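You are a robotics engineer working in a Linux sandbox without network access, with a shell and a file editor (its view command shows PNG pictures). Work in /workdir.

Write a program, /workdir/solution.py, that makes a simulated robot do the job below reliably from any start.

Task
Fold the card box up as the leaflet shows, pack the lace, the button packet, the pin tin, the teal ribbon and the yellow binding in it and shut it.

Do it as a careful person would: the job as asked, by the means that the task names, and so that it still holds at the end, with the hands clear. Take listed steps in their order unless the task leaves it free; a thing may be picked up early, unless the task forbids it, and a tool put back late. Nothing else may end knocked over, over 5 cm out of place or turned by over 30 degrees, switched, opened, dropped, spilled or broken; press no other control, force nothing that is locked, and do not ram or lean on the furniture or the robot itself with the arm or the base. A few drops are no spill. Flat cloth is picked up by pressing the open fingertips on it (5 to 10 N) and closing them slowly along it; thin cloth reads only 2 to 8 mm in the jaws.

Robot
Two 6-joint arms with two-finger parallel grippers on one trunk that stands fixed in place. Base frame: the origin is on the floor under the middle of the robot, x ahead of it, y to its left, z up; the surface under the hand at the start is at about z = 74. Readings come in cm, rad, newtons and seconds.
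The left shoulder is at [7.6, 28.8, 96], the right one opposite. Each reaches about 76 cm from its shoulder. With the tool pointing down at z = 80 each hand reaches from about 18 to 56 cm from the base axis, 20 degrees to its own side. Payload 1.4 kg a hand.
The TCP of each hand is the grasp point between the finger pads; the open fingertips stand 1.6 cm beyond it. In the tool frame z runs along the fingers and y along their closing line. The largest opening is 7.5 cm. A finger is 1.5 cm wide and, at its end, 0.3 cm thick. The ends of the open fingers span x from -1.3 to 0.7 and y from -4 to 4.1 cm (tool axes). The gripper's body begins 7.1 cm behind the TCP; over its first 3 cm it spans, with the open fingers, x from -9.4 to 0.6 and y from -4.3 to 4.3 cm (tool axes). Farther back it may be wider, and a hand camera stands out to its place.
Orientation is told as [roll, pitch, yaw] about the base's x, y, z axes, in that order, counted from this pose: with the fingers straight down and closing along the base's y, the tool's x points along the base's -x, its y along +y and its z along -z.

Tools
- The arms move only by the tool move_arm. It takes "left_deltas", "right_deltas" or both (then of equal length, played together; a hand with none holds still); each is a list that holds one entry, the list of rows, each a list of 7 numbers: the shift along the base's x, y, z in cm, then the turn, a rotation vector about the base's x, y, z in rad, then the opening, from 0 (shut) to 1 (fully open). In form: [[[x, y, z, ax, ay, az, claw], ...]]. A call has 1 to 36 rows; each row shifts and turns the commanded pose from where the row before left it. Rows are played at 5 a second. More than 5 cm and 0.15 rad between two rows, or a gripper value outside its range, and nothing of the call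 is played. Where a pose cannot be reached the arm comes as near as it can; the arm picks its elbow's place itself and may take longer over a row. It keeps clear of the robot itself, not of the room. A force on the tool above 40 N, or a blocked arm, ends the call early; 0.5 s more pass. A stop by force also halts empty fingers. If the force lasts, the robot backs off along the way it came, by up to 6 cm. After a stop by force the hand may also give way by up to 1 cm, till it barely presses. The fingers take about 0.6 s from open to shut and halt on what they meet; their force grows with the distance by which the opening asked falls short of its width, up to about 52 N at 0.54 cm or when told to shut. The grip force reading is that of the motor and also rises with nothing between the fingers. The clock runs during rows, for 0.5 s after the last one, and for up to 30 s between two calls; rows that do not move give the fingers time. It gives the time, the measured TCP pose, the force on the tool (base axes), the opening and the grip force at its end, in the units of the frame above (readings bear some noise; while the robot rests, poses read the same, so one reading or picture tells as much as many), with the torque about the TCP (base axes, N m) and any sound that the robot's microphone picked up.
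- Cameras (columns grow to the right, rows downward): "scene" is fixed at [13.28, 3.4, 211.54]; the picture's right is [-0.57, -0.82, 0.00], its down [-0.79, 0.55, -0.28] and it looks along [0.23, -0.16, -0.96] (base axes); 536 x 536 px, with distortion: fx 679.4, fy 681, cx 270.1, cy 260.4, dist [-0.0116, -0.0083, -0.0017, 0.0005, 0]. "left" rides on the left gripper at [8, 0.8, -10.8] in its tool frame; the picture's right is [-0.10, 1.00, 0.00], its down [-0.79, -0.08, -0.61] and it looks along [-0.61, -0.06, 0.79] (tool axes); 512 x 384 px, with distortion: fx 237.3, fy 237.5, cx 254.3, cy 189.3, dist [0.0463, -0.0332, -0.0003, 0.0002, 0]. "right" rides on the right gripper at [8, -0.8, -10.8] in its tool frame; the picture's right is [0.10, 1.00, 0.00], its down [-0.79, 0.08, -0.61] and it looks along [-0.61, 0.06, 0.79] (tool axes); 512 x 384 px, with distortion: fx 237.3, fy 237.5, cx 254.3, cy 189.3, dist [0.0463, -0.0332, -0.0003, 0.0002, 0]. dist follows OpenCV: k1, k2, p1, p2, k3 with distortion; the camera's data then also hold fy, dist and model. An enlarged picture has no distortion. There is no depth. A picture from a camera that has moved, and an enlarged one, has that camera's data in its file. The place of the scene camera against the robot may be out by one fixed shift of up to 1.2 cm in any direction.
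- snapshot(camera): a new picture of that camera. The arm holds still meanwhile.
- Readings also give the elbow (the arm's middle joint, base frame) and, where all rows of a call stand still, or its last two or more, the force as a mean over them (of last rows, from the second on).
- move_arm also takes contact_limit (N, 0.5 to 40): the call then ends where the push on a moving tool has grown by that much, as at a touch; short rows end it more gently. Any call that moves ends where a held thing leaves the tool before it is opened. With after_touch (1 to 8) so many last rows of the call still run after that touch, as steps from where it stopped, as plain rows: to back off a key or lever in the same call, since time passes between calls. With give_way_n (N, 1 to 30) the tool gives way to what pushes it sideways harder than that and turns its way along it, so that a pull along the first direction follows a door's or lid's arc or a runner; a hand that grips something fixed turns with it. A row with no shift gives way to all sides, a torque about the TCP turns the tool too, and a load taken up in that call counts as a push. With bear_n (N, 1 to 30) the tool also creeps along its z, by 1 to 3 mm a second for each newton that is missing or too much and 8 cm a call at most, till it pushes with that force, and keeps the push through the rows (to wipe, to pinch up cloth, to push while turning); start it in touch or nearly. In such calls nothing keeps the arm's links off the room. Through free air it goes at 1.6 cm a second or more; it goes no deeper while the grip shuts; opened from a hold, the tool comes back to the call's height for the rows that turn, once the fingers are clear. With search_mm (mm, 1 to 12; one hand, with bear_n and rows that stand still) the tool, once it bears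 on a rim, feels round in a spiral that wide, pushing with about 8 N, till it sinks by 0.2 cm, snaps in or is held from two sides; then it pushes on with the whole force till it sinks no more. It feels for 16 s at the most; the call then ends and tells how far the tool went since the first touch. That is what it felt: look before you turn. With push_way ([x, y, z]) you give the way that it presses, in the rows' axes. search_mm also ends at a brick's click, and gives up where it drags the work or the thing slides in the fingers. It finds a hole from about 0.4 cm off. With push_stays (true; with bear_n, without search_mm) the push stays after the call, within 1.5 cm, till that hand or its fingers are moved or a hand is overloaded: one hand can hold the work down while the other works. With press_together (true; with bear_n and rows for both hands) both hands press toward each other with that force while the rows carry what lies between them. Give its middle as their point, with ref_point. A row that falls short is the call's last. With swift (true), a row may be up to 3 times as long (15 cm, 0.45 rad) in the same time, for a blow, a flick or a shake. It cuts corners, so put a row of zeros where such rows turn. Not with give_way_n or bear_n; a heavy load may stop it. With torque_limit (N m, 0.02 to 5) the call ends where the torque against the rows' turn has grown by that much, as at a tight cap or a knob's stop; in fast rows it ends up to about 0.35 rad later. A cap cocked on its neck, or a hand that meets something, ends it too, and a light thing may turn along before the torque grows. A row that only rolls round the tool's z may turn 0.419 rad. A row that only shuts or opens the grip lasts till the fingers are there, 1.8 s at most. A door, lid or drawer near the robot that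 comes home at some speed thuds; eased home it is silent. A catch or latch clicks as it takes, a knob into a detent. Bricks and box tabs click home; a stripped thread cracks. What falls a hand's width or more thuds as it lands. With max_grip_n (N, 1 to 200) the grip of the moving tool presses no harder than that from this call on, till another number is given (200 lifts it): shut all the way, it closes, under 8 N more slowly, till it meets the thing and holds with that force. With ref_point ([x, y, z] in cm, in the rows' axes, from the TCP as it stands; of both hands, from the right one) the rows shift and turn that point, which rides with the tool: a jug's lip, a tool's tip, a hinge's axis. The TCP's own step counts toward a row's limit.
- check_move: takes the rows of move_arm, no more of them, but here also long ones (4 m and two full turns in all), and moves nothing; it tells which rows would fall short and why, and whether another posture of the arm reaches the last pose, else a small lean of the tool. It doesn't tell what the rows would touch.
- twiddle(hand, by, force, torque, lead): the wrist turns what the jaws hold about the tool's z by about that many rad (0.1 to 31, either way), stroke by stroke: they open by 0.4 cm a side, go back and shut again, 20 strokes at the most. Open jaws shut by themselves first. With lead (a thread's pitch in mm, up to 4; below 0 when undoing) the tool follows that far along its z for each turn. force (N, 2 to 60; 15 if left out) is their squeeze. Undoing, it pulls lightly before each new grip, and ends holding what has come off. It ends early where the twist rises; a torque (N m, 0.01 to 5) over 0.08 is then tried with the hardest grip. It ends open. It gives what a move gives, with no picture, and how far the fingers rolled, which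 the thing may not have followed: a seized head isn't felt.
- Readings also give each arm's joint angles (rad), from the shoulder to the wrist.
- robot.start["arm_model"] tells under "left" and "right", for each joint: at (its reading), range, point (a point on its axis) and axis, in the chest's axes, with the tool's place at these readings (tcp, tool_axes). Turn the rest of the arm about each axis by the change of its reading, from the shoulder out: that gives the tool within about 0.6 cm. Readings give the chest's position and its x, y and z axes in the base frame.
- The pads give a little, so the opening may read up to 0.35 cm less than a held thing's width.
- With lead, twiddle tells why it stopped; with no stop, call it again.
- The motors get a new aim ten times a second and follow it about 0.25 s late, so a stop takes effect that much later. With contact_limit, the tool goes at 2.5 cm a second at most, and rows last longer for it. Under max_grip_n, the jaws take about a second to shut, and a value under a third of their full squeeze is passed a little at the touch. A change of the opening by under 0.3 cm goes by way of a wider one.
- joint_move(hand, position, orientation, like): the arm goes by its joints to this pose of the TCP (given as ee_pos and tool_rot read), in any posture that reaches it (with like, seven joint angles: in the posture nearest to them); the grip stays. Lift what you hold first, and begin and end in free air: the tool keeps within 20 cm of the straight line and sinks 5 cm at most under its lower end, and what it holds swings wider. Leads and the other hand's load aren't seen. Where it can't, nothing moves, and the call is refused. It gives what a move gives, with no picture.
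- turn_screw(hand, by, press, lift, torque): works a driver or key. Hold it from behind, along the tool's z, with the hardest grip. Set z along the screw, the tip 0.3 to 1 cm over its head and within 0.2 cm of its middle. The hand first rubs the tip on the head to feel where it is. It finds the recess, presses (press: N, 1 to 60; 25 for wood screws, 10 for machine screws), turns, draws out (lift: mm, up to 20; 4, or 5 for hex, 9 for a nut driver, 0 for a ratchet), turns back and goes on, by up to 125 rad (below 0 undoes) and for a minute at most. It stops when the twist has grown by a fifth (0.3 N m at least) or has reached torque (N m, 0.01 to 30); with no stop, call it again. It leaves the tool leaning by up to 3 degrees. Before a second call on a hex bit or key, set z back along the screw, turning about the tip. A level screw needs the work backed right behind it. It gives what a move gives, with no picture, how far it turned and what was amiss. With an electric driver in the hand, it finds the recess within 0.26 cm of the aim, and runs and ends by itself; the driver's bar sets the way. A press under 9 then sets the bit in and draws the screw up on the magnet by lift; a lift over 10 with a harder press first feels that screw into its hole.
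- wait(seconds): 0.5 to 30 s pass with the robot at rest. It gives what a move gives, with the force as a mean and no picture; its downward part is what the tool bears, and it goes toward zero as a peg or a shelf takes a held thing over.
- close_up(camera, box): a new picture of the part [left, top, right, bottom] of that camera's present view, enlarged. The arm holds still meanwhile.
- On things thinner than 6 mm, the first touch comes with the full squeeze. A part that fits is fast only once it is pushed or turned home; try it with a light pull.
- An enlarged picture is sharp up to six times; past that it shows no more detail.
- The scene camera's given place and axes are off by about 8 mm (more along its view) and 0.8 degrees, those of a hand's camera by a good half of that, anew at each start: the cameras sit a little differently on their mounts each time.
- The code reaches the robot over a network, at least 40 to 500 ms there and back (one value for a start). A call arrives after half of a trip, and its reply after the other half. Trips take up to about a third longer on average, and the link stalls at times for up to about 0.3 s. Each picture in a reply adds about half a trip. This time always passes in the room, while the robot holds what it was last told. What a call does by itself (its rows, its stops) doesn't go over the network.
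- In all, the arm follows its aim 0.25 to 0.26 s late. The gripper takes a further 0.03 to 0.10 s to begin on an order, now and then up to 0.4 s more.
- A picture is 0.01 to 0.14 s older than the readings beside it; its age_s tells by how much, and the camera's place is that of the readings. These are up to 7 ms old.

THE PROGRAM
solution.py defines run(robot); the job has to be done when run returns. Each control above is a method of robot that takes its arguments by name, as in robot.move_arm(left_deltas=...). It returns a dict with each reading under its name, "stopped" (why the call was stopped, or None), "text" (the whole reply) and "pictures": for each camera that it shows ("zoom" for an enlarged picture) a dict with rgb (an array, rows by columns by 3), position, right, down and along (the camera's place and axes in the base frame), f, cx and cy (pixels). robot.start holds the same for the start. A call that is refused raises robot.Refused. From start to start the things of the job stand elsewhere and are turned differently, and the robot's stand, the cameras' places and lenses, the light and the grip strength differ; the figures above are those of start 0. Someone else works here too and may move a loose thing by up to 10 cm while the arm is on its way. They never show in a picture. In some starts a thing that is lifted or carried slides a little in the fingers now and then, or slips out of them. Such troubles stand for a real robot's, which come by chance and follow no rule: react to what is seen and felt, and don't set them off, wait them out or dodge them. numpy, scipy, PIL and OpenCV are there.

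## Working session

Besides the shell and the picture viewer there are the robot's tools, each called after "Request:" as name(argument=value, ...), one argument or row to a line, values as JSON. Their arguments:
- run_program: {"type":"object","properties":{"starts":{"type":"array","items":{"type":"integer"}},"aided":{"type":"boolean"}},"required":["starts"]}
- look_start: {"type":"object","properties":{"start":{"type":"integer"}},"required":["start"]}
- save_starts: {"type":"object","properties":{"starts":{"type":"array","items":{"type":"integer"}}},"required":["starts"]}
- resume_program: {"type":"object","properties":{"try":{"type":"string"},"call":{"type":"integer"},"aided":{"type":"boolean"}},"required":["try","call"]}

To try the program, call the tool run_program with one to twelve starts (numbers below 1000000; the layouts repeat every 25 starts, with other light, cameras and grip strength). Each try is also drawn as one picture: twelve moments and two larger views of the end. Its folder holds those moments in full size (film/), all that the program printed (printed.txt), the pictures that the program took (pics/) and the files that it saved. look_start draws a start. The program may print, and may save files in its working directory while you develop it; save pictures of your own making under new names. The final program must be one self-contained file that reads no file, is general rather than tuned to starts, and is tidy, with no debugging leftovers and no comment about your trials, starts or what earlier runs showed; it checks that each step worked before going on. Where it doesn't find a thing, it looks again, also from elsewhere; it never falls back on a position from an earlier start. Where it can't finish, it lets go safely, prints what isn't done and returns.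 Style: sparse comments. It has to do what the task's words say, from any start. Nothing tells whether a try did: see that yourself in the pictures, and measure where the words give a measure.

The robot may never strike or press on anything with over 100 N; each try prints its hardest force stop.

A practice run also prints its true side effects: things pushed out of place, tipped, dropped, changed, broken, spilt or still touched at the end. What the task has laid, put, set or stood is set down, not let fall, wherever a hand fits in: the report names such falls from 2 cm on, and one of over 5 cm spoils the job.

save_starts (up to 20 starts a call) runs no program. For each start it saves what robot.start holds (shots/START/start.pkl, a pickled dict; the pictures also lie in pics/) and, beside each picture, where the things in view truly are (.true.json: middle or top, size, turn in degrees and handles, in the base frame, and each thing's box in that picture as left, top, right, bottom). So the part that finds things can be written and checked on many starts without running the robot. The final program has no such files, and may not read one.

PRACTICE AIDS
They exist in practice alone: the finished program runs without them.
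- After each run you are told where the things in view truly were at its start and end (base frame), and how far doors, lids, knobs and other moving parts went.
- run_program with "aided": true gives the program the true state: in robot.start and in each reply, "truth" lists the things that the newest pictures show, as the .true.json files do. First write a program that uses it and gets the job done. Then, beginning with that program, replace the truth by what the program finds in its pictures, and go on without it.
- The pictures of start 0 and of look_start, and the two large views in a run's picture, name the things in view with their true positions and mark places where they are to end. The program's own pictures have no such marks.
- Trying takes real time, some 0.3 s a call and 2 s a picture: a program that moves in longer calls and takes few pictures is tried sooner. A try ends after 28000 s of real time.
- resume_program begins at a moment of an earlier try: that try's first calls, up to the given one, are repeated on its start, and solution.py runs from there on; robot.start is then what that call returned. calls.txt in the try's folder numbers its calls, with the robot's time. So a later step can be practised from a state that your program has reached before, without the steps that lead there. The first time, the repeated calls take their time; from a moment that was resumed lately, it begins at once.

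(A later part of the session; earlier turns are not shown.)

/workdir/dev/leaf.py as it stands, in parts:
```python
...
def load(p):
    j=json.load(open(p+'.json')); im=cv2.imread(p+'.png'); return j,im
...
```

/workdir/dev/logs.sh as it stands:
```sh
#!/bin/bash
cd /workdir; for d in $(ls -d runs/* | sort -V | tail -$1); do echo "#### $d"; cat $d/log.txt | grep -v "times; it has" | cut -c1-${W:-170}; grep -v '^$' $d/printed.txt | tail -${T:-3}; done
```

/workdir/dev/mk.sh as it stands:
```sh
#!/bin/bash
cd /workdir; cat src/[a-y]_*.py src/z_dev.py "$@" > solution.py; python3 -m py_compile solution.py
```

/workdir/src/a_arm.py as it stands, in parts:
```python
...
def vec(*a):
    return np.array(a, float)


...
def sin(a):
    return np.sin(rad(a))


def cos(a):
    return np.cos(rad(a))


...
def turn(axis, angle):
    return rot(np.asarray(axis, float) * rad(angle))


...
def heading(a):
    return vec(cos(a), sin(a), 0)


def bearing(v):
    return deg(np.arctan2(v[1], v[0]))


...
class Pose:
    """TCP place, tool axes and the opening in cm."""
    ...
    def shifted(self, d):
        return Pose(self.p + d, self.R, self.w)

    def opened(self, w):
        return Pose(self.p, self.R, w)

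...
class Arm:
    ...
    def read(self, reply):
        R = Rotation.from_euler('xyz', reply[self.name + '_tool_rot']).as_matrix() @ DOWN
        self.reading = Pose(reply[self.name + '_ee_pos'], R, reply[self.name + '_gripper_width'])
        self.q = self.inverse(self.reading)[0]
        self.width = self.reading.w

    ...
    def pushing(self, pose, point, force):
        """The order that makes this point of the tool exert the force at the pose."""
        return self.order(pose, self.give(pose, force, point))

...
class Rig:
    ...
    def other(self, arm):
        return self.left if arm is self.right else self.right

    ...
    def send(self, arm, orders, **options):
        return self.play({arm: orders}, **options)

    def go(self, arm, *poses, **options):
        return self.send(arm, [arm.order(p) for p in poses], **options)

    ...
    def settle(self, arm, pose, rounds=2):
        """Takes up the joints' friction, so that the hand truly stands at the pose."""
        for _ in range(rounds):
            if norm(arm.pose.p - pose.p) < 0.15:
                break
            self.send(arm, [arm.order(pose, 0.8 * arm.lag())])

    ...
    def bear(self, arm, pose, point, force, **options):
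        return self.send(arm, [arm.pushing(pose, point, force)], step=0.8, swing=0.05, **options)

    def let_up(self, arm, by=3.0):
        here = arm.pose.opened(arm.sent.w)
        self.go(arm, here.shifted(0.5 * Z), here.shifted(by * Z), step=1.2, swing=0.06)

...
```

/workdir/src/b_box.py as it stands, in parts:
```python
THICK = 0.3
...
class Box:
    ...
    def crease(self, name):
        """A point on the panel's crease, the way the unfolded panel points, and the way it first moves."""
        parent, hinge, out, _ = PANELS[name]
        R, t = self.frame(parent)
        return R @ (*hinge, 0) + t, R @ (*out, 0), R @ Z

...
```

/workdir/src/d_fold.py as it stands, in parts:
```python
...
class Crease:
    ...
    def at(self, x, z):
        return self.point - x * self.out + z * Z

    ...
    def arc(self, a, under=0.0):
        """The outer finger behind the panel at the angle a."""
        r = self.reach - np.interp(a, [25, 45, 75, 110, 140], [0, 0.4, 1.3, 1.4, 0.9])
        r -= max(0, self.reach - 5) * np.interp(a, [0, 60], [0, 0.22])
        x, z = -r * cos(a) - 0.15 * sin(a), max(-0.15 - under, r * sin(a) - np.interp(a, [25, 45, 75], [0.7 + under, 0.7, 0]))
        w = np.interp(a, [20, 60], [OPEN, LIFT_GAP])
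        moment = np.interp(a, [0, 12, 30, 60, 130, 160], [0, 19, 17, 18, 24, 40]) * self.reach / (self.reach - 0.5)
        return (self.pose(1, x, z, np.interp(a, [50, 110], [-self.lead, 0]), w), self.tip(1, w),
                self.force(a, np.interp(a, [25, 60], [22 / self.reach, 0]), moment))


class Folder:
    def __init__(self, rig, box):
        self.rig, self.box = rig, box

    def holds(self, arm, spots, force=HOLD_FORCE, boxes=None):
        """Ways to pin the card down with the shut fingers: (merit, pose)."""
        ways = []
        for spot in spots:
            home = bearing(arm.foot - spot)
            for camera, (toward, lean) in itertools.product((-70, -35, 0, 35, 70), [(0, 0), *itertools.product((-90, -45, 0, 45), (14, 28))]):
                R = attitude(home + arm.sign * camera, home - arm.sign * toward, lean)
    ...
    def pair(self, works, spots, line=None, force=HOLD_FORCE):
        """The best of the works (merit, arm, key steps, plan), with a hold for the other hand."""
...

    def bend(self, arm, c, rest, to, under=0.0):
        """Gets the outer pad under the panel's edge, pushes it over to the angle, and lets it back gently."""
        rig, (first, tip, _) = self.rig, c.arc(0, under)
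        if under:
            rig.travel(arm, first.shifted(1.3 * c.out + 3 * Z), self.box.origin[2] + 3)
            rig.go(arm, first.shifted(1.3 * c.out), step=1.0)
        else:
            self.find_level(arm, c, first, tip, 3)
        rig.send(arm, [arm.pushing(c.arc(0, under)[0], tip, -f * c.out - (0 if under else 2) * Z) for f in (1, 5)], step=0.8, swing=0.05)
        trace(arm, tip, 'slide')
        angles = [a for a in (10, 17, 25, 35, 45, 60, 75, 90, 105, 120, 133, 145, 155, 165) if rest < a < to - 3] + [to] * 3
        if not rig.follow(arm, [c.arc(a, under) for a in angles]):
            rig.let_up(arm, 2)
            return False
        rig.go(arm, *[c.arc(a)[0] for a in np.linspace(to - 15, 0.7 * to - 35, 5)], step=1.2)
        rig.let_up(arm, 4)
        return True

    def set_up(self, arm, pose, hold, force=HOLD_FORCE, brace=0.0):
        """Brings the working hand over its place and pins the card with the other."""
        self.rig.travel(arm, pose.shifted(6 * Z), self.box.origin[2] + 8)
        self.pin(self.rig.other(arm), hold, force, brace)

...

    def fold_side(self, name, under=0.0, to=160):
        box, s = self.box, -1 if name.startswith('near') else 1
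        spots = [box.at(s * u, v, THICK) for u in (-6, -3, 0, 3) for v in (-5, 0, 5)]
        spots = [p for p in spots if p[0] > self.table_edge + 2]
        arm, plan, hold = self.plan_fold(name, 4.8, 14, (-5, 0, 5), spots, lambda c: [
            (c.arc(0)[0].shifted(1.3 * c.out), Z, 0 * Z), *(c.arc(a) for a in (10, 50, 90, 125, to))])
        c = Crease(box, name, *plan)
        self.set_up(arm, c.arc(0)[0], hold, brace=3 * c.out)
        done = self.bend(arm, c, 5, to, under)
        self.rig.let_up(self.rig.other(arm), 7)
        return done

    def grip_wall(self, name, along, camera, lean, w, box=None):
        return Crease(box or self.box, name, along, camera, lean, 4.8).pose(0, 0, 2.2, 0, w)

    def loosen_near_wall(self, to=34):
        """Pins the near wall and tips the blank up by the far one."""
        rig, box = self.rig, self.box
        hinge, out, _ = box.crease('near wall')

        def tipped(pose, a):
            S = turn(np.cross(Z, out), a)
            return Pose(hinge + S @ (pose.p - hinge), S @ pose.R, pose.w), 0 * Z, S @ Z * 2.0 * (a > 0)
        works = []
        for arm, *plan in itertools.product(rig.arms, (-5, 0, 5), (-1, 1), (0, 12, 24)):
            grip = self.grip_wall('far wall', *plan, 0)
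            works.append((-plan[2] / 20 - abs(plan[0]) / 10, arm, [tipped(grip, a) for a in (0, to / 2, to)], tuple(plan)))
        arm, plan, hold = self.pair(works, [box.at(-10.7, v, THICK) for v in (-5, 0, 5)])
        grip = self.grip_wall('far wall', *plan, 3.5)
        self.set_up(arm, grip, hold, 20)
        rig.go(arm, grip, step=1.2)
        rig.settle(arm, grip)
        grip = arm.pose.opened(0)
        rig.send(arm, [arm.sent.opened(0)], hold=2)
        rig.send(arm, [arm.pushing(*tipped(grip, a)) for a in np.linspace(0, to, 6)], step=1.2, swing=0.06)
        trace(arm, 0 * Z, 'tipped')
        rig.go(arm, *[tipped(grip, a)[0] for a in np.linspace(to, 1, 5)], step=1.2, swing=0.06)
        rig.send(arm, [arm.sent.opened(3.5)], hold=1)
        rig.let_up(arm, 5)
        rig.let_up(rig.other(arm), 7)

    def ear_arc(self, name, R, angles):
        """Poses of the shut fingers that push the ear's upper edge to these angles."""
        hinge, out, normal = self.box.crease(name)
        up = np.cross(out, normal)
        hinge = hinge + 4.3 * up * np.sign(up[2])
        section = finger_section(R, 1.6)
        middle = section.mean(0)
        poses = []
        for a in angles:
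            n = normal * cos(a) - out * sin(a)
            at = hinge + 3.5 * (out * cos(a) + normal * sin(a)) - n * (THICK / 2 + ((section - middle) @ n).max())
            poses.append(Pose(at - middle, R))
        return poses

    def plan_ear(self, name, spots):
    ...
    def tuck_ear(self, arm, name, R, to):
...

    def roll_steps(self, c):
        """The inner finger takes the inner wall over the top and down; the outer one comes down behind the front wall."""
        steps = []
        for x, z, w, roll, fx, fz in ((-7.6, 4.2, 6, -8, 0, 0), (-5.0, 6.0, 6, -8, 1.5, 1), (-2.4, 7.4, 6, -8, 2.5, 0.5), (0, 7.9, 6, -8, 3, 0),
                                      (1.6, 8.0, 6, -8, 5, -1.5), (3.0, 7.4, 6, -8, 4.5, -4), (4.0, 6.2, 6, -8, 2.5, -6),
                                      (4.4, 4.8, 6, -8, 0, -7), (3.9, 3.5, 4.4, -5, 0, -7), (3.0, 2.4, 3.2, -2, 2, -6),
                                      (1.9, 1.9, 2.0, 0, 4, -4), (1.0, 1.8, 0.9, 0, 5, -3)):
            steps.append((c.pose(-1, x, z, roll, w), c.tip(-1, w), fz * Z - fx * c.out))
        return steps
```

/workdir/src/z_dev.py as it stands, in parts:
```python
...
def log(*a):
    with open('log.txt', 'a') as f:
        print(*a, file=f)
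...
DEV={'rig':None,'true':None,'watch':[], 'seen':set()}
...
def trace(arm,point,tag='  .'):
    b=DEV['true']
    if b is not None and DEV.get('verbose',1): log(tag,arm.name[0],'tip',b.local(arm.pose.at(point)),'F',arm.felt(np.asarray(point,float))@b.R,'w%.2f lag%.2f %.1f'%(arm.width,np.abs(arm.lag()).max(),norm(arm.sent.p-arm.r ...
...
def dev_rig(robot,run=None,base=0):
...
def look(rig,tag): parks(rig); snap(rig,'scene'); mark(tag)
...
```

```bash
cd /workdir; cat dev/f1.py; echo ----; sed -n '/^def run/,$p' runs/031_start14/solution.py; cat runs/031_start14/log.txt | cut -c1-170; sed -n '/^def run/,$p' runs/030_start14/solution.py;  cat runs/030_start14/log.txt | cut -c1-170
```

```text
def park(rig,arm): rig.travel(arm,Pose(vec(31,-24*arm.sign,88),attitude(180+20*arm.sign)),84)
def parks(rig): park(rig,rig.left); park(rig,rig.right)
def ears(rig,fo,box):
    for end,s in (('front',1),('back',-1)):
      for side in ('near','far'):
        name='%s %s ear'%(side,end); DEV['watch']=[name,side+' wall']
        parks(rig)
        arm,R,hold=fo.plan_ear(name,[box.at(u,s*v,.3) for u in (-3,0,3) for v in (2,5)])
        fo.pin(rig.other(arm),hold,15)
        fo.tuck_ear(arm,name,R,122)
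        rig.let_up(rig.other(arm),7)
    parks(rig); snap(rig,'scene'); mark('ears')
def run(robot):
    rig=dev_rig(robot); box=DEV['true']; fo=Folder(rig,box)
    parks(rig); DEV['watch']=['near wall']
    fo.fold_side('near wall'); parks(rig); snap(rig,'scene'); mark('near')
    if box.angle['near wall']<70: return
    fo.drag(rig.left,Box(vec(38,-8,74),0)); parks(rig); DEV['watch']=['far wall']
    fo.fold_side('far wall'); parks(rig); snap(rig,'scene'); mark('far')
    if box.angle['far wall']<70: return
    ears(rig,fo,box)
----
def run(robot):
    rig=dev_rig(robot,'026',264); box=DEV['true']; fo=Folder(rig,box)
    DEV['watch']=['front','top','inner','near wall','far wall','near front ear','far front ear']
    arm,plan,hold=fo.plan_fold('front',10,38,(-1.5,1.5),[box.at(u,v,.3) for u in (-1.5,0,1.5) for v in (3,5,7)],lambda c:[c.arc(0)[0],c.arc(60)[0]]+[s[0] for s in fo.roll_steps(c)[::3]]); log(plan)
    fo.pin(rig.other(arm),hold)
    c=Crease(box,'top',*plan[:3],5.1)
    fo.meet_edge(arm,c,True); fo.loosen(arm,c,13,(0,10,20,27,34,40,45)); mark('loosened')
    if box.angle['top']<1: return
    c=Crease(box,'front',*plan)
    fo.bend(arm,c,0,95)
    zoom(rig); mark('raised')
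    if box.angle['front']<20: return
    c=Crease(box,'front',*plan)
    steps=fo.roll_steps(c)
    rig.travel(arm,steps[0][0],74+11)
    rig.follow(arm,steps[1:8]); snap(rig,arm.name); mark('level')
    rig.follow(arm,steps[8:]); snap(rig,arm.name); mark('squeezed')
    rig.send(arm,[arm.sent.shifted(-1.5*Z)],step=.4); trace(arm,vec(0,0,1.6),'down')
    rig.send(arm,[arm.pose.opened(4)],snap=True,hold=2); rig.let_up(arm,6); snap(rig,arm.name); zoom(rig); mark('rolled')
pair right hold [-1.31  7.39  1.94] [ 0.12 -0.45 -0.88] room 3.9 merit 6.5
(1.5, 1, 12, 10, 38)
touch r tip [ -1.29 -19.33   0.04] F [ 1.23  0.86 -7.24] w3.49 lag0.03 0.8 (38.3 -7.7 1) nW74 fW68? nF80 fF85 F0 T0 I-0
slide r tip [ -1.51 -17.75   0.06] F [-0.    6.39 -4.99] w3.58 lag0.10 2.7 (38.3 -7.7 1) nW74 fW68? nF80 fF85 F-0 T0 I-0
  . r tip [ -1.54 -17.48   0.14] F [ 0.21 12.53 -0.63] w3.61 lag0.21 5.5 (38.3 -7.7 1) nW74 fW68? nF80 fF85 F-0 T0 I-0
  . r tip [ -1.5  -17.49   0.71] F [-0.25 12.21  1.49] w3.61 lag0.21 5.7 (38.3 -7.6 1) nW74 fW68? nF80 fF85 F2 T2 I1
  . r tip [ -1.48 -17.26   1.72] F [-0.05 12.12 -0.39] w3.61 lag0.20 5.9 (38.3 -7.6 1) nW74 fW68? nF80 fF85 F4 T7 I6
  . r tip [ -1.55 -17.     2.39] F [ 0.31 11.69 -2.33] w3.61 lag0.19 6.1 (38.3 -7.6 1) nW74 fW68? nF80 fF85 F5 T11 I10
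  . r tip [ -1.56 -16.78   2.81] F [ 0.36 11.32 -3.2 ] w3.61 lag0.19 6.2 (38.3 -7.6 1) nW74 fW68? nF80 fF85 F6 T13 I12
  . r tip [ -1.59 -16.63   3.05] F [ 0.21 11.43 -2.86] w3.61 lag0.19 6.4 (38.3 -7.6 1) nW74 fW68? nF80 fF85 F6 T15 I14
  . r tip [ -1.62 -16.26   3.45] F [ 0.44 10.88 -3.75] w3.59 lag0.18 6.4 (38.3 -7.6 1) nW74 fW68? nF80 fF85 F4 T24 I15
back r tip [ -1.38 -18.92   0.36] F [-0.01  0.28 -0.76] w3.51 lag0.01 0.2 (38.3 -7.6 1) nW74 fW68? nF80 fF85 F-0 T7 I-0
== loosened call 285 t522 (38.3 -7.6 1) nW74 fW68? nF80 fF85 nB83 fB81 T7
  . r tip [ -1.67 -17.78   1.22] F [0.19 1.82 0.82] w3.53 lag0.03 0.9 (38.3 -7.6 1) nW74 fW68? nF80 fF85 F2 T10 I1
  . r tip [ -1.65 -17.47   2.29] F [0.24 2.03 1.19] w3.53 lag0.04 1.1 (38.3 -7.6 1) nW74 fW68? nF80 fF85 F5 T13 I3
  . r tip [ -1.59 -16.86   3.54] F [0.28 2.34 1.12] w3.53 lag0.04 1.2 (38.3 -7.6 1) nW74 fW68? nF80 fF85 F10 T18 I6
  . r tip [ -1.49 -16.02   4.66] F [0.32 2.78 1.13] w3.53 lag0.04 1.3 (38.3 -7.6 1) nW74 fW68? nF80 fF85 F14 T22 I9
  . r tip [ -1.37 -14.71   5.77] F [0.35 3.21 0.41] w3.53 lag0.05 1.3 (38.3 -7.6 1) nW74 fW68? nF80 fF85 F24 T24 I10
  . r tip [ -1.2  -12.32   7.07] F [ 0.16  3.12 -0.35] w3.53 lag0.04 1.2 (38.3 -7.6 1) nW74 fW68? nF80 fF85 F45 T23 I9
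  . r tip [-1.17 -9.96  7.81] F [-0.03  2.71 -1.22] w3.53 lag0.03 1.0 (38.3 -7.6 1) nW74 fW68? nF81 fF85 F65 T20 I7
  . r tip [-1.24 -7.85  8.01] F [-0.02  2.26 -2.2 ] w3.52 lag0.02 0.9 (38.3 -7.6 1) nW74 fW68? nF87 fF86 F81 T18 I6
  . r tip [-1.27 -7.28  7.9 ] F [-0.07  2.03 -2.67] w3.52 lag0.02 0.9 (38.3 -7.6 1) nW74 fW68? nF88 fF88 F86 T18 I6
  . r tip [-1.26 -7.33  7.87] F [-0.12  1.87 -3.  ] w3.52 lag0.02 0.9 (38.3 -7.6 1) nW74 fW68? nF88 fF88 F86 T17 I6
NOTE ['2.58 times; it has an f, cx and cy of its own']
== raised call 299 t539 (38.4 -7.6 1) nW74 fW68? nF80 fF85? nB83 fB81 F43 T10 I1
  . r tip [ -1.33 -12.76   6.38] F [-0.01  0.85  0.23] w5.97 lag0.02 0.4 (38.4 -7.6 1) nW74 fW68? nF80 fF85 F59 T11 I2
  . r tip [-1.42 -9.99  7.56] F [-0.21  0.69  1.14] w5.97 lag0.02 0.6 (38.4 -7.6 1) nW74 fW68? nF84 fF85 F73 T13 I3
  . r tip [-1.48 -8.08  8.06] F [-0.02  1.81  0.11] w5.97 lag0.02 0.9 (38.4 -7.6 1) nW74 fW68? nF88 fF87 F85 T13 I3
  . r tip [-1.5  -6.45  8.01] F [-0.14  3.37 -0.35] w5.96 lag0.04 1.6 (38.4 -7.6 1) nW74 fW68? nF108 fF103 F95 T16 I4
  . r tip [-1.55 -5.5   7.52] F [ 0.1   3.97 -3.98] w5.96 lag0.03 1.4 (38.4 -7.6 1) nW73 fW68? nF124 fF112 F98 T25 I9
  . r tip [-1.56 -4.49  6.49] F [ 0.42  2.71 -7.49] w5.97 lag0.03 1.5 (38.4 -7.6 1) nW71 fW68? nF134 fF126 F101 T42 I12
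  . r tip [-1.54 -4.24  5.8 ] F [  1.46   2.56 -14.42] w5.97 lag0.05 3.0 (38.4 -7.6 1) nW71 fW68? nF138 fF138 F102 T52 I12
== level call 308 t551 (38.4 -7.6 1) nW71 fW68? nF138 fF138 nB83 fB81 F102 T52 I12
  . r tip [-1.56 -4.21  5.55] F [  2.41   3.49 -19.78] w4.42 lag0.08 3.6 (38.4 -7.6 1) nW73 fW68? nF141 fF141 F102 T56 I12
  . r tip [-1.57 -4.13  5.29] F [  4.73   5.78 -29.32] w3.17 lag0.11 4.6 (38.4 -7.6 1) nW74 fW68? nF143 fF143 F102 T57 I12
  . r tip [-1.62 -4.2   4.91] F [  6.94   6.18 -35.9 ] w1.94 lag0.17 5.4 (38.4 -7.6 1) nW74 fW68? nF144 fF144 F101 T58 I12
NOTE ['stopped in row 2 (right hand): the force on the tool passed its limit at 43 N (the readings are from after the stop); the commanded pose is now the measured one']
== squeezed call 313 t556 (37.9 -7.3 0) nW74 fW68? nF128 fF128 nB83 fB81 F98 T57 I8
down r tip [-0.86 -4.94  5.86] F [ 1.56  1.36 -8.09] w0.93 lag0.04 1.3 (37.9 -7.3 0) nW75 fW68? nF130 fF130 F98 T57 I10
NOTE ['2.57 times; it has an f, cx and cy of its own']
== rolled call 318 t560 (37.9 -7.3 0) nW74 fW68? nF82 fF85 nB83 fB81 F57 T31 I1
def run(robot):
    rig=dev_rig(robot,'026',264); box=DEV['true']; fo=Folder(rig,box)
    DEV['watch']=['front','top','inner','near wall','far wall','near front ear','far front ear']
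    arm,plan,hold=fo.plan_fold('front',10,(-1.5,1.5),[box.at(u,v,.3) for u in (-1.5,0,1.5) for v in (3,5,10)]); log(plan)
    fo.pin(rig.other(arm),hold)
    c=Crease(box,'top',*plan[:3],5.1)
    fo.meet_edge(arm,c,True); fo.loosen(arm,c,13,(0,10,20,25,30,35,40,45,50)); mark('loosened')
    if box.angle['top']<1: return
    c=Crease(box,'front',*plan)
    for k in range(2):
        fo.meet_edge(arm,c,False)
        if fo.bend(arm,c,0,95): break
    zoom(rig); mark('raised')
    if box.angle['front']<20: return
    c=Crease(box,'front',*plan)
    steps=fo.roll_steps(c)
    rig.travel(arm,steps[0][0],74+11)
    rig.follow(arm,steps[1:8]); snap(rig,arm.name); mark('level')
    rig.follow(arm,steps[8:]); snap(rig,arm.name); mark('squeezed')
    rig.send(arm,[arm.sent.shifted(-1.5*Z)],step=.4); trace(arm,vec(0,0,1.6),'down')
    rig.send(arm,[arm.pose.opened(4)],snap=True,hold=2); rig.let_up(arm,6); snap(rig,arm.name); zoom(rig); mark('rolled')
pair right hold [-1.28 10.78  1.75] [ 0.14 -0.45 -0.88] room 3.8 merit 6.0
(1.5, 1, 12, 10)
touch r tip [ -1.18 -19.29   0.02] F [ 1.05  0.75 -6.78] w3.52 lag0.02 0.8 (38.3 -7.7 1) nW74? fW68? nF80 fF85 F0 T0 I-0
slide r tip [ -1.38 -17.78   0.07] F [-0.07  6.47 -5.12] w3.56 lag0.10 2.8 (38.3 -7.7 1) nW74? fW68? nF80 fF85 F0 T0 I-0
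  . r tip [ -1.37 -17.52   0.17] F [ 0.03 12.54 -0.47] w3.61 lag0.21 5.5 (38.3 -7.7 1) nW74? fW68? nF80 fF85 F0 T0 I-0
  . r tip [ -1.32 -17.43   0.84] F [-0.41 12.3   0.83] w3.61 lag0.21 5.7 (38.3 -7.7 1 tilt(1, 74.3)) nW74? fW68? nF80 fF85 F2 T0 I-0
  . r tip [ -1.37 -17.21   1.8 ] F [-0.23 12.21 -1.04] w3.61 lag0.21 5.9 (38.3 -7.7 1) nW74? fW68? nF80 fF85 F4 T7 I7
  . r tip [ -1.4  -17.03   2.31] F [-0.06 11.85 -2.61] w3.61 lag0.20 6.0 (38.3 -7.7 1) nW74? fW68? nF80 fF85 F4 T10 I10
  . r tip [ -1.42 -16.86   2.59] F [-0.05 11.5  -3.22] w3.58 lag0.20 6.0 (38.3 -7.7 1) nW74? fW68? nF80 fF85 F5 T12 I12
  . r tip [ -1.46 -16.75   2.81] F [-0.21 11.46 -3.1 ] w3.60 lag0.19 6.1 (38.3 -7.7 1) nW74? fW68? nF80 fF85 F5 T14 I13
  . r tip [ -1.51 -16.59   3.07] F [-0.35 11.53 -2.91] w3.61 lag0.19 6.2 (38.3 -7.7 1) nW74? fW68? nF80 fF85 F6 T16 I14
  . r tip [ -1.54 -15.9    3.47] F [-0.03 10.18 -4.27] w3.58 lag0.18 6.0 (38.3 -7.7 1) nW74? fW68? nF80 fF85 F-0 T33 I16
  . r tip [ -1.57 -15.47   3.79] F [ 0.43  8.94 -5.5 ] w3.58 lag0.16 5.8 (38.3 -7.7 1) nW74? fW68? nF80 fF85 F-0 T40 I16
back r tip [ -1.25 -19.01   0.51] F [ 0.08  0.68 -1.88] w3.51 lag0.01 0.4 (38.3 -7.7 1) nW74? fW68? nF80 fF85 F-1 T12 I1
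== loosened call 287 t524 (38.3 -7.7 1) nW74? fW68? nF80 fF85 nB83 fB81 T12
touch r tip [ -1.25 -19.38   0.02] F [ 1.14  0.74 -6.93] w3.48 lag0.03 0.8 (38.3 -7.7 1) nW74? fW68? nF80 fF85 F-1 T8 I0
slide r tip [ -1.52 -17.56   0.08] F [ 0.01  5.87 -5.01] w3.54 lag0.09 2.5 (38.3 -7.7 1) nW74? fW68? nF80 fF85 F-1 T12 I1
  . r tip [ -1.47 -17.32   1.27] F [-0.09  3.22  0.96] w3.54 lag0.05 1.5 (38.3 -7.7 1) nW74? fW68? nF80 fF85 F1 T19 I4
  . r tip [ -1.46 -16.85   2.39] F [-0.18  3.22  1.22] w3.54 lag0.04 1.6 (38.3 -7.7 1) nW74? fW68? nF79 fF85 F4 T25 I7
  . r tip [ -1.48 -16.13   3.63] F [-0.19  3.13  1.17] w3.55 lag0.04 1.5 (38.3 -7.7 1) nW74? fW68? nF79 fF85 F8 T30 I9
  . r tip [ -1.46 -15.49   4.82] F [-0.24  3.35  1.15] w3.55 lag0.04 1.7 (38.3 -7.7 1 tilt(2, 74.4)) nW74? fW68? nF79 fF85 F10 T33 I11
  . r tip [ -1.49 -14.26   5.78] F [-0.28  3.28  1.21] w3.55 lag0.05 1.6 (38.3 -7.7 1 tilt(2, 74.4)) nW74? fW68? nF79 fF85 F14 T41 I14
  . r tip [ -1.52 -12.26   6.97] F [-0.22  3.58  0.87] w3.55 lag0.05 1.8 (38.3 -7.7 1 tilt(4, 74.7)) nW74? fW68? nF79 fF85 F14 T61 I14
  . r tip [-1.58 -9.72  7.74] F [-0.02  3.27 -0.41] w3.55 lag0.05 1.7 (38.3 -7.6 1 tilt(8, 75.2)) nW74? fW68? nF79 fF85 F14 T91 I13
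  . r tip [-1.29 -5.97  7.87] F [-0.08  0.31  0.19] w3.50 lag0.01 0.2 (38.3 -7.7 1) nW74 fW68? nF79 fF85 F-0 T45 I13?
  . r tip [-1.37 -6.15  7.72] F [-0.13  0.3   0.32] w3.50 lag0.01 0.2 (38.3 -7.7 1) nW74 fW68? nF79 fF85 F-0 T45 I13?
  . r tip [-1.36 -6.54  7.73] F [-0.2   0.22  0.38] w3.50 lag0.01 0.2 (38.3 -7.7 1) nW74 fW68? nF79 fF85 F-0 T45 I13?
NOTE ['2.57 times; it has an f, cx and cy of its own']
== raised call 305 t546 (38.3 -7.7 1) nW74? fW68? nF79 fF85 nB82 fB81 T45 I2
```

```bash
cd /workdir; python3 - <<'E'
s=open('src/d_fold.py').read()
s=s.replace("""

class Folder:""","""
    def pressed(self, a, force):
        pose, tip, _ = self.arc(a)
        return pose, tip, force * (Z * cos(a + 10) - self.out * sin(a + 10))


class Folder:""")
s=s.replace("[0, 12, 30, 60, 130, 160], [0, 19, 17, 18, 24, 40]","[0, 12, 30, 60, 135], [0, 19, 17, 18, 22]")
s=s.replace("def bend(self, arm, c, rest, to, under=0.0):","def bend(self, arm, c, rest, to, under=0.0, press=0.0):")
s=s.replace("(10, 17, 25, 35, 45, 60, 75, 90, 105, 120, 133, 145, 155, 165) if rest < a < to - 3] + [to] * 3","(10, 17, 25, 35, 45, 60, 75, 90, 105, 120) if rest < a < to - 3] + [to] * 2")
s=s.replace("""        rig.go(arm, *[c.arc(a)[0] for a in np.linspace(to - 15, 0.7 * to - 35, 5)], step=1.2)
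""","""        if press:
            off = arm.pose.p - c.arc(to)[0].p
            for f in np.linspace(8, press, 4):
                pose, tip, force = c.pressed(135 + 1.3 * (f - 6), f)
                rig.bear(arm, pose.shifted(off), tip, force)
                trace(arm, tip, 'press')
        rig.go(arm, *[c.arc(a)[0] for a in np.linspace(to - 5, 0.7 * to - 30, 5)], step=1.2)
""")
s=s.replace("def fold_side(self, name, under=0.0, to=160):","def fold_side(self, name, under=0.0, to=135, press=22):")
s=s.replace("*(c.arc(a) for a in (10, 50, 90, 125, to))])","*(c.arc(a) for a in (10, 50, 90, to)), c.pressed(155, press)])")
s=s.replace("done = self.bend(arm, c, 5, to, under)","done = self.bend(arm, c, 5, to, under, press)")
open('src/d_fold.py','w').write(s)
E
cat > dev/g5.py <<'E'
def run(robot):
  try:
    rig=dev_rig(robot,'047',39); box=DEV['true']; fo=Folder(rig,box); fo.table_edge=22
    DEV['watch']=['far wall','far front ear','far back ear','front','back']
    if not fo.fold_side('far wall'): return
    look(rig,'far'); DEV['watch']=['near wall','far wall','back']
    fo.loosen_near_wall(); look(rig,'near loose'); DEV['watch']=['near wall','near front ear','near back ear','front','back']
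    fo.fold_side('near wall'); look(rig,'near')
  except Trouble as e: log(e)
E
dev/mk.sh dev/g5.py
```

```text
(no output)
```

Request:
resume_program(
  try="047_start14",
  call=39,
  aided=true,
)

```text
start 14: the program ran to its end; ended at 243 s after 82 calls; force stops 0; side effects: none; picture: runs/051_start14/film.png
truly, at the start (base frame, cm): card box middle [40.1, -4.6, 74.1], turned 10.0 degrees; lace middle [35.9, 34.5, 74.9], turned 166.0 degrees; card box inside top [40.1, -4.4, 74.3], turned 10.0 degrees; button packet middle [62.3, 33.9, 74.9], turned -16.0 degrees; pin tin middle [60.5, -25.9, 74.9], turned -12.0 degrees; teal ribbon middle [42.0, -30.7, 74.9], turned 151.0 degrees; yellow binding middle [49.5, -43.3, 74.9], turned 73.0 degrees; card box left back ear middle [26.9, 3.7, 74.1], turned to 0.0 degrees (shut 90.0, open 0.0); card box left lid wing middle [26.0, 14.1, 74.1], turned to 0.0 degrees (shut 90.0, open 0.0); card box back wall middle [38.2, 5.8, 74.1], turned to -0.0 degrees (shut 90.0, open 0.0); card box left side middle [28.7, -6.6, 74.1], turned to 0.0 degrees (shut 90.0, open 0.0); card box lid middle [36.4, 15.7, 74.1], turned to 0.0 degrees (shut 90.0, open 0.0); card box left front ear middle [30.6, -17.2, 74.1], turned to -0.0 degrees (shut 90.0, open 0.0); card box front wall middle [42.0, -15.0, 74.1], turned to -0.0 degrees (shut 90.0, open 0.0); card box wall top middle [42.5, -17.7, 74.1], turned to -0.0 degrees (shut 90.0, open 0.0); card box lid flap middle [34.7, 25.2, 74.1], turned to 0.0 degrees (shut 90.0, open 0.0)
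truly, at the end (base frame, cm): card box middle [39.1, -7.5, 74.2], turned 2.0 degrees; lace middle [35.9, 34.5, 74.9], turned 166.0 degrees; card box inside top [39.1, -7.3, 74.3], turned 2.0 degrees; button packet middle [62.3, 33.9, 74.9], turned -16.0 degrees; pin tin middle [60.5, -25.9, 74.9], turned -12.0 degrees; teal ribbon middle [42.0, -30.7, 74.9], turned 151.0 degrees; yellow binding middle [49.5, -43.3, 74.9], turned 73.0 degrees; card box left front ear middle [28.7, -18.2, 76.5], turned to -31.8 degrees (shut 90.0, open 0.0); card box lid flap middle [37.8, 22.7, 74.2], turned to 0.1 degrees (shut 90.0, open 0.0); card box inner wall middle [39.7, -23.5, 74.2], turned to -0.0 degrees (shut 90.0, open 0.0); card box wall top middle [39.6, -20.8, 74.2], turned to -0.0 degrees (shut 90.0, open 0.0); card box left lid wing middle [27.7, 13.0, 74.2], turned to 1.4 degrees (shut 90.0, open 0.0); card box front wall middle [39.5, -18.1, 74.2], turned to 0.1 degrees (shut 90.0, open 0.0); card box lid middle [38.2, 13.1, 74.1], turned to 0.0 degrees (shut 90.0, open 0.0); card box left side middle [29.8, -7.9, 76.6], turned to 87.9 degrees (shut 90.0, open 0.0); card box right front ear middle [49.7, -17.7, 76.5], turned to -17.8 degrees (shut 90.0, open 0.0)
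truly, parts that move: card box left back ear turns from 90 (shut) to 0 (open) degrees: 0 at the start, -70.8 to 1.1 on the way, -34 at the end; card box left lid wing turns from 90 (shut) to 0 (open) degrees: 0 at the start, 0 to 1.7 on the way, 1.4 at the end; card box back wall turns from 90 (shut) to 0 (open) degrees: -0 at the start, -0 to 9.8 on the way, -0 at the end; card box left side turns from 90 (shut) to 0 (open) degrees: 0 at the start, 0 to 158.9 on the way, 87.9 at the end; card box lid turns from 90 (shut) to 0 (open) degrees: 0 at the start, 0 to 0 on the way, 0 at the end; card box left front ear turns from 90 (shut) to 0 (open) degrees: -0 at the start, -66 to 0.1 on the way, -31.8 at the end; card box front wall turns from 90 (shut) to 0 (open) degrees: -0 at the start, -0 to 0.4 on the way, 0.1 at the end; card box wall top turns from 90 (shut) to 0 (open) degrees: -0 at the start, -0 to -0 on the way, -0 at the end
```

```bash
cd /workdir; dev/logs.sh 1
```

```text
#### runs/051_start14
pair right (5, -1, -20, 4.8, 14) hold [-6.03 -4.48  1.91] [ 0.24 -0.05 -0.97] room 1.6 merit 1.5
touch r tip [15.37 -4.97  0.36] F [ 0.92  1.07 -3.35] w7.50 lag0.02 1.1 (39.0 -7.7 2) fW7 fF0 fB1 F0 B0?
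slide r tip [13.65 -5.1   0.34] F [-4.63  0.23 -2.09] w7.51 lag0.09 4.0 (39.0 -7.7 2) fW7 fF0 fB1 F0 B0?
  . r tip [13.61 -5.03  0.92] F [-4.46  0.44  1.83] w7.51 lag0.09 2.9 (39.0 -7.7 2) fW13 fF0 fB1 F0 B0?
  . r tip [13.48 -5.03  1.43] F [-4.68  0.56  1.48] w7.51 lag0.10 3.1 (39.0 -7.7 2) fW19 fF0 fB1 F0 B0?
  . r tip [13.36 -5.03  1.57] F [-5.21  0.15  1.77] w7.04 lag0.11 3.4 (39.0 -7.7 2) fW22 fF0 fB1 F0 B0?
  . r tip [13.27 -5.06  1.87] F [-5.28 -0.4   3.22] w6.08 lag0.10 3.2 (39.0 -7.7 2) fW25 fF0 fB1 F0 B0?
  . r tip [13.04 -5.06  2.73] F [-5.37 -0.46  3.46] w5.04 lag0.11 3.2 (39.0 -7.7 2 tilt(1, 74.3)) fW30 fF0 fB1 F0 B0?
  . r tip [11.64 -5.24  3.89] F [-4.65  0.02  2.93] w3.54 lag0.08 2.9 (39.0 -7.7 3) fW56 fF0 fB1? F0 B0
  . r tip [10.17 -5.22  4.51] F [-4.58  0.68  0.29] w3.54 lag0.09 3.3 (39.0 -7.7 3) fW75 fF0 fB1? F0 B0
  . r tip [ 9.   -5.1   4.44] F [-4.35  0.83 -1.59] w3.55 lag0.08 3.8 (39.0 -7.7 3) fW90 fF0 fB1? F0 B0
  . r tip [ 7.94 -5.06  3.98] F [-4.02  0.73 -2.75] w3.57 lag0.09 4.1 (39.0 -7.7 3) fW106 fF0 fB1? F0 B0
  . r tip [ 6.33 -5.04  3.02] F [-3.39 -0.13 -2.03] w3.58 lag0.07 3.5 (39.0 -7.7 3) fW135 fF-1 fB1? F0 B0
  . r tip [ 6.32 -5.06  3.03] F [-3.32 -0.38 -2.79] w3.58 lag0.08 3.9 (39.0 -7.7 3) fW135 fF-1 fB1? F0 B0
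  . r tip [ 6.31 -5.06  3.03] F [-3.42 -0.65 -2.26] w3.58 lag0.09 3.7 (39.0 -7.7 3) fW135 fF-1 fB1? F0 B0
press r tip [ 6.13 -5.11  2.79] F [-4.43 -0.04 -6.26] w3.59 lag0.13 6.1 (39.0 -7.7 3) fW138 fF-6 fB1? F0 B0
press r tip [ 5.69 -5.2   2.31] F [ -5.88  -0.1  -10.3 ] w3.60 lag0.17 8.9 (39.0 -7.7 3) fW143 fF-17 fB-17 F0 B0?
press r tip [ 5.42 -5.26  2.01] F [ -5.42   0.18 -13.78] w3.60 lag0.18 10.0 (39.0 -7.7 3) fW146 fF-26 fB-26 F0 B0?
press r tip [ 5.34 -5.24  1.83] F [ -4.01   0.43 -16.52] w3.59 lag0.17 10.3 (39.0 -7.7 3) fW149 fF-36 fB-36 F0 B0?
== far call 73 t141 (39.0 -7.7 3) nW1 fW86? fF-18 fB-18? fw1?
pair right (5, -1, 0) hold [-11.09   4.87   1.86] [ 0.24 -0.05 -0.97] room 4.9 merit 6.0
tipped r tip [ 5.7  -4.83 13.43] F [-3.44 -0.93  4.21] w0.19 lag0.02 0.7 (37.5 -7.8 2 tilt(34, 79.2)) nW33 fW90 B10
== near loose call 88 t179 (39.0 -7.6 3) nW8 fW86? fF-18 nB1? fB-18? nw1 fw1?
pair right (0, 1, -20, 4.8, 14) hold [3.42 0.38 1.9 ] [-0.01 -0.47 -0.88] room 2.0 merit 0.6
touch r tip [-15.26   0.01   0.32] F [  1.77  12.94 -21.74] w7.50 lag0.06 1.0 (39.0 -7.7 3) nW8 nF0 nB1 F0 B0
slide r tip [-14.4   -0.25   0.38] F [ 5.75  2.77 -6.05] w7.50 lag0.11 4.2 (39.0 -7.7 3) nW8 nF0 nB1 F0 B0
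  . r tip [-13.78  -0.19   0.55] F [4.71 0.24 3.41] w7.50 lag0.12 5.2 (39.1 -7.6 3) nW9 nF0 nB1 F0 B0
  . r tip [-13.62  -0.17   1.21] F [5.05 1.01 2.46] w7.50 lag0.13 5.5 (39.1 -7.6 3) nW17 nF0 nB1 F0 B0
  . r tip [-13.41  -0.17   1.66] F [ 4.72 -0.16  4.1 ] w7.04 lag0.11 5.4 (39.1 -7.6 3) nW23 nF0 nB1 F0 B0
  . r tip [-13.17  -0.36   2.26] F [ 3.92 -0.58  4.65] w6.11 lag0.10 4.7 (39.1 -7.6 2) nW30 nF0 nB1 F0 B0
  . r tip [-12.97  -0.32   2.64] F [ 3.58 -1.58  6.27] w5.02 lag0.09 4.6 (39.1 -7.6 2) nW35 nF0 nB1 F0 B0
  . r tip [-12.43  -0.32   3.34] F [ 4.25 -1.1   5.72] w3.58 lag0.11 5.0 (39.1 -7.6 2) nW45 nF0 nB1 F0 B0
  . r tip [-11.1   -0.33   4.29] F [ 6.04  2.7  -1.9 ] w3.59 lag0.15 5.1 (39.1 -7.6 2) nW64 nF0 nB1 F0 B0
  . r tip [-8.22  0.02  4.42] F [ 4.27  1.9  -1.47] w3.53 lag0.10 3.5 (39.1 -7.6 2) nW103 nF0 nB1 F0 B0
  . r tip [-7.04  0.01  3.92] F [ 2.92  0.95 -0.63] w3.53 lag0.07 2.4 (39.1 -7.6 2) nW122 nF0 nB1 F0 B0
  . r tip [-6.7  -0.03  3.67] F [ 2.47  0.94 -1.85] w3.55 lag0.05 1.8 (39.1 -7.6 2) nW128 nF0 nB0 F0 B0
  . r tip [-6.34 -0.06  3.32] F [ 2.05  1.14 -3.55] w3.55 lag0.04 1.3 (39.1 -7.6 2) nW135 nF-1 nB-1 F0 B0
  . r tip [-6.43 -0.    3.3 ] F [ 1.94  0.84 -3.35] w3.55 lag0.04 1.2 (39.1 -7.6 2) nW135 nF-1 nB-1 F0 B0
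press r tip [-6.09 -0.08  3.01] F [ 3.92 -0.21 -5.67] w3.55 lag0.09 2.6 (39.1 -7.6 2) nW138 nF-7 nB-7 F0 B0
press r tip [-5.86 -0.15  2.77] F [  5.4    0.24 -10.91] w3.56 lag0.14 3.8 (39.1 -7.6 2) nW143 nF-17 nB-17 F0 B0
press r tip [-5.66 -0.2   2.38] F [  5.77   0.18 -15.72] w3.56 lag0.18 4.7 (39.1 -7.6 2) nW148 nF-29 nB-29 F0 B0
press r tip [-5.35 -0.23  1.64] F [  4.9   -0.95 -18.48] w3.55 lag0.22 5.6 (39.1 -7.6 2) nW159 nF-66 nB-71 F0 B0
== near call 121 t243 (39.1 -7.5 2) nW88 fW86? nF-32 fF-18 nB-34? fB-18? nw1 fw1?
```

```bash
cd /workdir; python3 - <<'E'
s=open('src/d_fold.py').read()
a=s.index('    def loosen_near_wall'); b=s.index('    def ear_arc')
s=s[:a]+'''    def loosen(self, name, spots, walls, to=40):
        """Pins a flat panel and tips the rest up by a standing wall, so that the panel's edge stays off the table."""
        rig, box = self.rig, self.box
        hinge, out, _ = box.crease(name)
        hinge, out = vec(*hinge[:2], box.origin[2]), heading(bearing(out))

        def tipped(pose, a):
            S = turn(np.cross(Z, out), a)
            return Pose(hinge + S @ (pose.p - hinge), S @ pose.R, pose.w), 0 * Z, S @ Z * 2.0 * (a > 0)
        works = []
        for arm, *plan in itertools.product(rig.arms, walls, (-5, 0, 5), (-1, 1), (-24, -12, 0, 12, 24)):
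            grip = self.grip_wall(*plan, 0)
            works.append((-abs(plan[3]) / 25 - abs(plan[1]) / 10, arm, [tipped(grip, a) for a in (0, to / 2, to)], tuple(plan)))
        arm, plan, hold = self.pair(works, [box.at(u, v, THICK) for u, v in spots])
        grip = self.grip_wall(*plan, 3.5)
        self.set_up(arm, grip, hold, 20)
        rig.go(arm, grip, step=1.2)
        rig.settle(arm, grip)
        grip = arm.pose.opened(0)
        rig.send(arm, [arm.sent.opened(0)], hold=2)
        rig.send(arm, [arm.pushing(*tipped(grip, a)) for a in np.linspace(0, to, 6)], step=1.2, swing=0.06)
        trace(arm, 0 * Z, 'tipped')
        rig.go(arm, *[tipped(grip, a)[0] for a in np.linspace(to, 1, 5)], step=1.2, swing=0.06)
        rig.send(arm, [arm.sent.opened(3.5)], hold=1)
        rig.let_up(arm, 5)
        rig.let_up(rig.other(arm), 7)

'''+s[b:]
s=s.replace("""    def roll_steps""","""    def fold_ear(self, name, to):
        s = 1 if 'front' in name else -1
        arm, R, hold = self.plan_ear(name, [self.box.at(u, s * v, THICK) for u in (-3, 0, 3) for v in (2, 5)])
        self.set_up(arm, self.ear_arc(name, R, [self.box.angle[name] - 25])[0], hold, 15)
        self.tuck_ear(arm, name, R, to)
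        self.rig.let_up(self.rig.other(arm), 7)

    def roll_steps""")
s=s.replace("press=22)","press=20)")
open('src/d_fold.py','w').write(s)
E
cat > dev/g6.py <<'E'
def run(robot):
  try:
    rig=dev_rig(robot,'051',121); box=DEV['true']; fo=Folder(rig,box); fo.table_edge=22
    for end in ('front','back'):
      for side in ('near','far'):
        name='%s %s ear'%(side,end); DEV['watch']=[name,side+' wall']
        fo.fold_ear(name,112); look(rig,name)
    DEV['watch']=['front','top','inner','near wall','far wall','near front ear','far front ear','back','lid']
    fo.loosen('front',[(u,-10.3) for u in (-2,0,2)],('near wall','far wall')); look(rig,'front loose')
  except Trouble as e: log(e)
E
dev/mk.sh dev/g6.py
```

```text
(no output)
```

Request:
resume_program(
  try="051_start14",
  call=121,
  aided=true,
)

```text
start 14: the program ran to its end; ended at 434 s after 79 calls; force stops 0; side effects: none; picture: runs/052_start14/film.png
truly, at the start (base frame, cm): card box middle [40.1, -4.6, 74.1], turned 10.0 degrees; lace middle [35.9, 34.5, 74.9], turned 166.0 degrees; card box inside top [40.1, -4.4, 74.3], turned 10.0 degrees; button packet middle [62.3, 33.9, 74.9], turned -16.0 degrees; pin tin middle [60.5, -25.9, 74.9], turned -12.0 degrees; teal ribbon middle [42.0, -30.7, 74.9], turned 151.0 degrees; yellow binding middle [49.5, -43.3, 74.9], turned 73.0 degrees; card box left back ear middle [26.9, 3.7, 74.1], turned to 0.0 degrees (shut 90.0, open 0.0); card box left lid wing middle [26.0, 14.1, 74.1], turned to 0.0 degrees (shut 90.0, open 0.0); card box back wall middle [38.2, 5.8, 74.1], turned to -0.0 degrees (shut 90.0, open 0.0); card box left side middle [28.7, -6.6, 74.1], turned to 0.0 degrees (shut 90.0, open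 0.0); card box lid middle [36.4, 15.7, 74.1], turned to 0.0 degrees (shut 90.0, open 0.0); card box left front ear middle [30.6, -17.2, 74.1], turned to -0.0 degrees (shut 90.0, open 0.0); card box front wall middle [42.0, -15.0, 74.1], turned to -0.0 degrees (shut 90.0, open 0.0); card box wall top middle [42.5, -17.7, 74.1], turned to -0.0 degrees (shut 90.0, open 0.0); card box lid flap middle [34.7, 25.2, 74.1], turned to 0.0 degrees (shut 90.0, open 0.0)
truly, at the end (base frame, cm): card box middle [38.1, -6.8, 74.2], turned 9.0 degrees; lace middle [35.9, 34.5, 74.9], turned 166.0 degrees; card box inside top [38.1, -6.7, 74.3], turned 9.0 degrees; button packet middle [62.3, 33.9, 74.9], turned -16.0 degrees; pin tin middle [60.5, -25.9, 74.9], turned -12.0 degrees; teal ribbon middle [42.0, -30.7, 74.9], turned 151.0 degrees; yellow binding middle [49.5, -43.3, 74.9], turned 73.0 degrees; card box left front ear middle [30.7, -18.9, 76.6], turned to 3.9 degrees (shut 90.0, open 0.0); card box front wall middle [39.8, -17.3, 74.1], turned to -0.0 degrees (shut 90.0, open 0.0); card box wall top middle [40.3, -20.0, 74.1], turned to 0.0 degrees (shut 90.0, open 0.0); card box inner wall middle [40.7, -22.6, 74.2], turned to 1.1 degrees (shut 90.0, open 0.0); card box left side middle [28.8, -8.4, 76.5], turned to 81.8 degrees (shut 90.0, open 0.0); card box right front ear middle [49.0, -16.0, 76.6], turned to 1.5 degrees (shut 90.0, open 0.0); card box right side middle [47.3, -5.4, 76.6], turned to 86.0 degrees (shut 90.0, open 0.0); card box left back ear middle [29.6, 1.1, 76.9], turned to 58.8 degrees (shut 90.0, open 0.0); card box back wall middle [36.5, 3.6, 74.1], turned to -0.0 degrees (shut 90.0, open 0.0)
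truly, parts that move: card box left back ear turns from 90 (shut) to 0 (open) degrees: 0 at the start, -70.8 to 113.7 on the way, 58.8 at the end; card box left lid wing turns from 90 (shut) to 0 (open) degrees: 0 at the start, 0 to 1.7 on the way, 1.3 at the end; card box back wall turns from 90 (shut) to 0 (open) degrees: -0 at the start, -4.5 to 9.8 on the way, -0 at the end; card box left side turns from 90 (shut) to 0 (open) degrees: 0 at the start, 0 to 158.9 on the way, 81.8 at the end; card box lid turns from 90 (shut) to 0 (open) degrees: 0 at the start, -0.1 to 0 on the way, -0 at the end; card box left front ear turns from 90 (shut) to 0 (open) degrees: -0 at the start, -66 to 21.1 on the way, 3.9 at the end; card box front wall turns from 90 (shut) to 0 (open) degrees: -0 at the start, -7.8 to 1.1 on the way, -0 at the end; card box wall top turns from 90 (shut) to 0 (open) degrees: -0 at the start, -0.6 to 8.6 on the way, 0 at the end
```

```bash
cd /workdir; dev/logs.sh 1
```

```text
#### runs/052_start14
pair right  hold [-3.   5.   1.9] [ 0.  0. -1.] room 5.1 merit 5.9
ear r tip [-8.99 -6.98  2.76] F [ 6.88  2.73 -1.08] w0.01 lag0.16 5.6 (40.0 -6.4 8) nW100 nF21
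== near front ear call 138 t282 (40.2 -6.4 9) nW88 fW85? nF4 fF-18? nB-34? fB-18? nw1 fw1
pair right  hold [0.  5.  1.9] [ 0.  0. -1.] room 3.9 merit 4.2
ear r tip [ 8.12 -7.7   4.03] F [-6.75  5.64 -0.4 ] w0.01 lag0.15 6.4 (39.7 -6.1 8 tilt(2, 74.4)) fW113 fF20
== far front ear call 154 t321 (39.3 -6.4 5) nW88 fW86? nF4 fF3 nB-34? fB-18? I1 nw1 fw1?
pair left  hold [ 0.  -5.   1.9] [ 0.  0. -1.] room 4.2 merit 4.7
ear l tip [-4.65  6.31  3.76] F [-0.42  0.75  1.8 ] w0.00 lag0.01 0.4 (39.3 -6.4 5) nW83 nB114
== near back ear call 170 t357 (39.3 -6.4 5) nW82 fW86? nF4 fF3 nB59? fB-18? I1 nw1 fw1?
pair left  hold [-3.37 -5.27  1.93] [-0.12  0.21 -0.97] room 4.3 merit 5.1
ear l tip [7.93 7.62 3.5 ] F [-6.79 -5.97 -1.18] w0.00 lag0.14 5.5 (38.4 -7.0 7 tilt(1, 74.3)) fW107 fB19
== far back ear call 186 t393 (37.9 -6.7 10) nW82 fW86? nF4 fF2? nB59? fB3? F1 nw1 fw1
pair right ('far wall', 5, -1, 0) hold [ -2.43 -10.1    1.92] [ 0.26 -0.39 -0.88] room 4.1 merit 5.3
tipped r tip [ 9.35 -6.41  6.15] F [-0.1  -2.91 -0.48] w0.22 lag0.03 1.2 (38.3 -7.5 9 tilt(16, 77.6)) nW82 fW89 nF4 fF2 F1 T9 I7 B-2 L-0?
NOTE ['right hand out of reach, approached as far as the arm can: row 25 (row 25: the arm would meet the other arm; short by 1.2 cm and 0.07 rad)']
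the right hand cannot get where it is needed
```

```bash
cd /workdir; tail -16 runs/052_start14/calls.txt; python3 - <<'E'
from PIL import Image
import glob
f=sorted(glob.glob('runs/052_start14/film/*')); print(f[-3:])
im=[Image.open(x).convert('RGB').crop((120,130,520,400)).resize((800,540)) for x in f[-2:]]
W=Image.new('RGB',(1600,540))
for k,i in enumerate(im): W.paste(i,(k*800,0))
W.save('/tmp/a.png')
import pickle,numpy as np
s=pickle.load(open('shots/14/start.pkl','rb')); print(np.degrees(s['arm_model']['right']['range']).round())
E
```

```text
185 392.6 s move_arm
186 392.8 s snapshot
187 397.2 s move_arm
188 404.6 s move_arm
189 405.6 s move_arm
190 406.6 s move_arm
191 407.7 s move_arm
192 410.9 s move_arm
193 412.8 s move_arm
194 414.2 s move_arm
195 418.1 s move_arm
196 421.3 s move_arm
197 422.5 s move_arm
198 424.2 s move_arm
199 427.8 s move_arm
200 433.5 s move_arm
['runs/052_start14/film/09_321s.png', 'runs/052_start14/film/10_377s.png', 'runs/052_start14/film/11_434s.png']
[[-148.  173.]
 [ -88.  118.]
 [   0.    0.]
 [   2.  175.]
 [ -88.   88.]
 [   2.  178.]
 [-118.  118.]]
```

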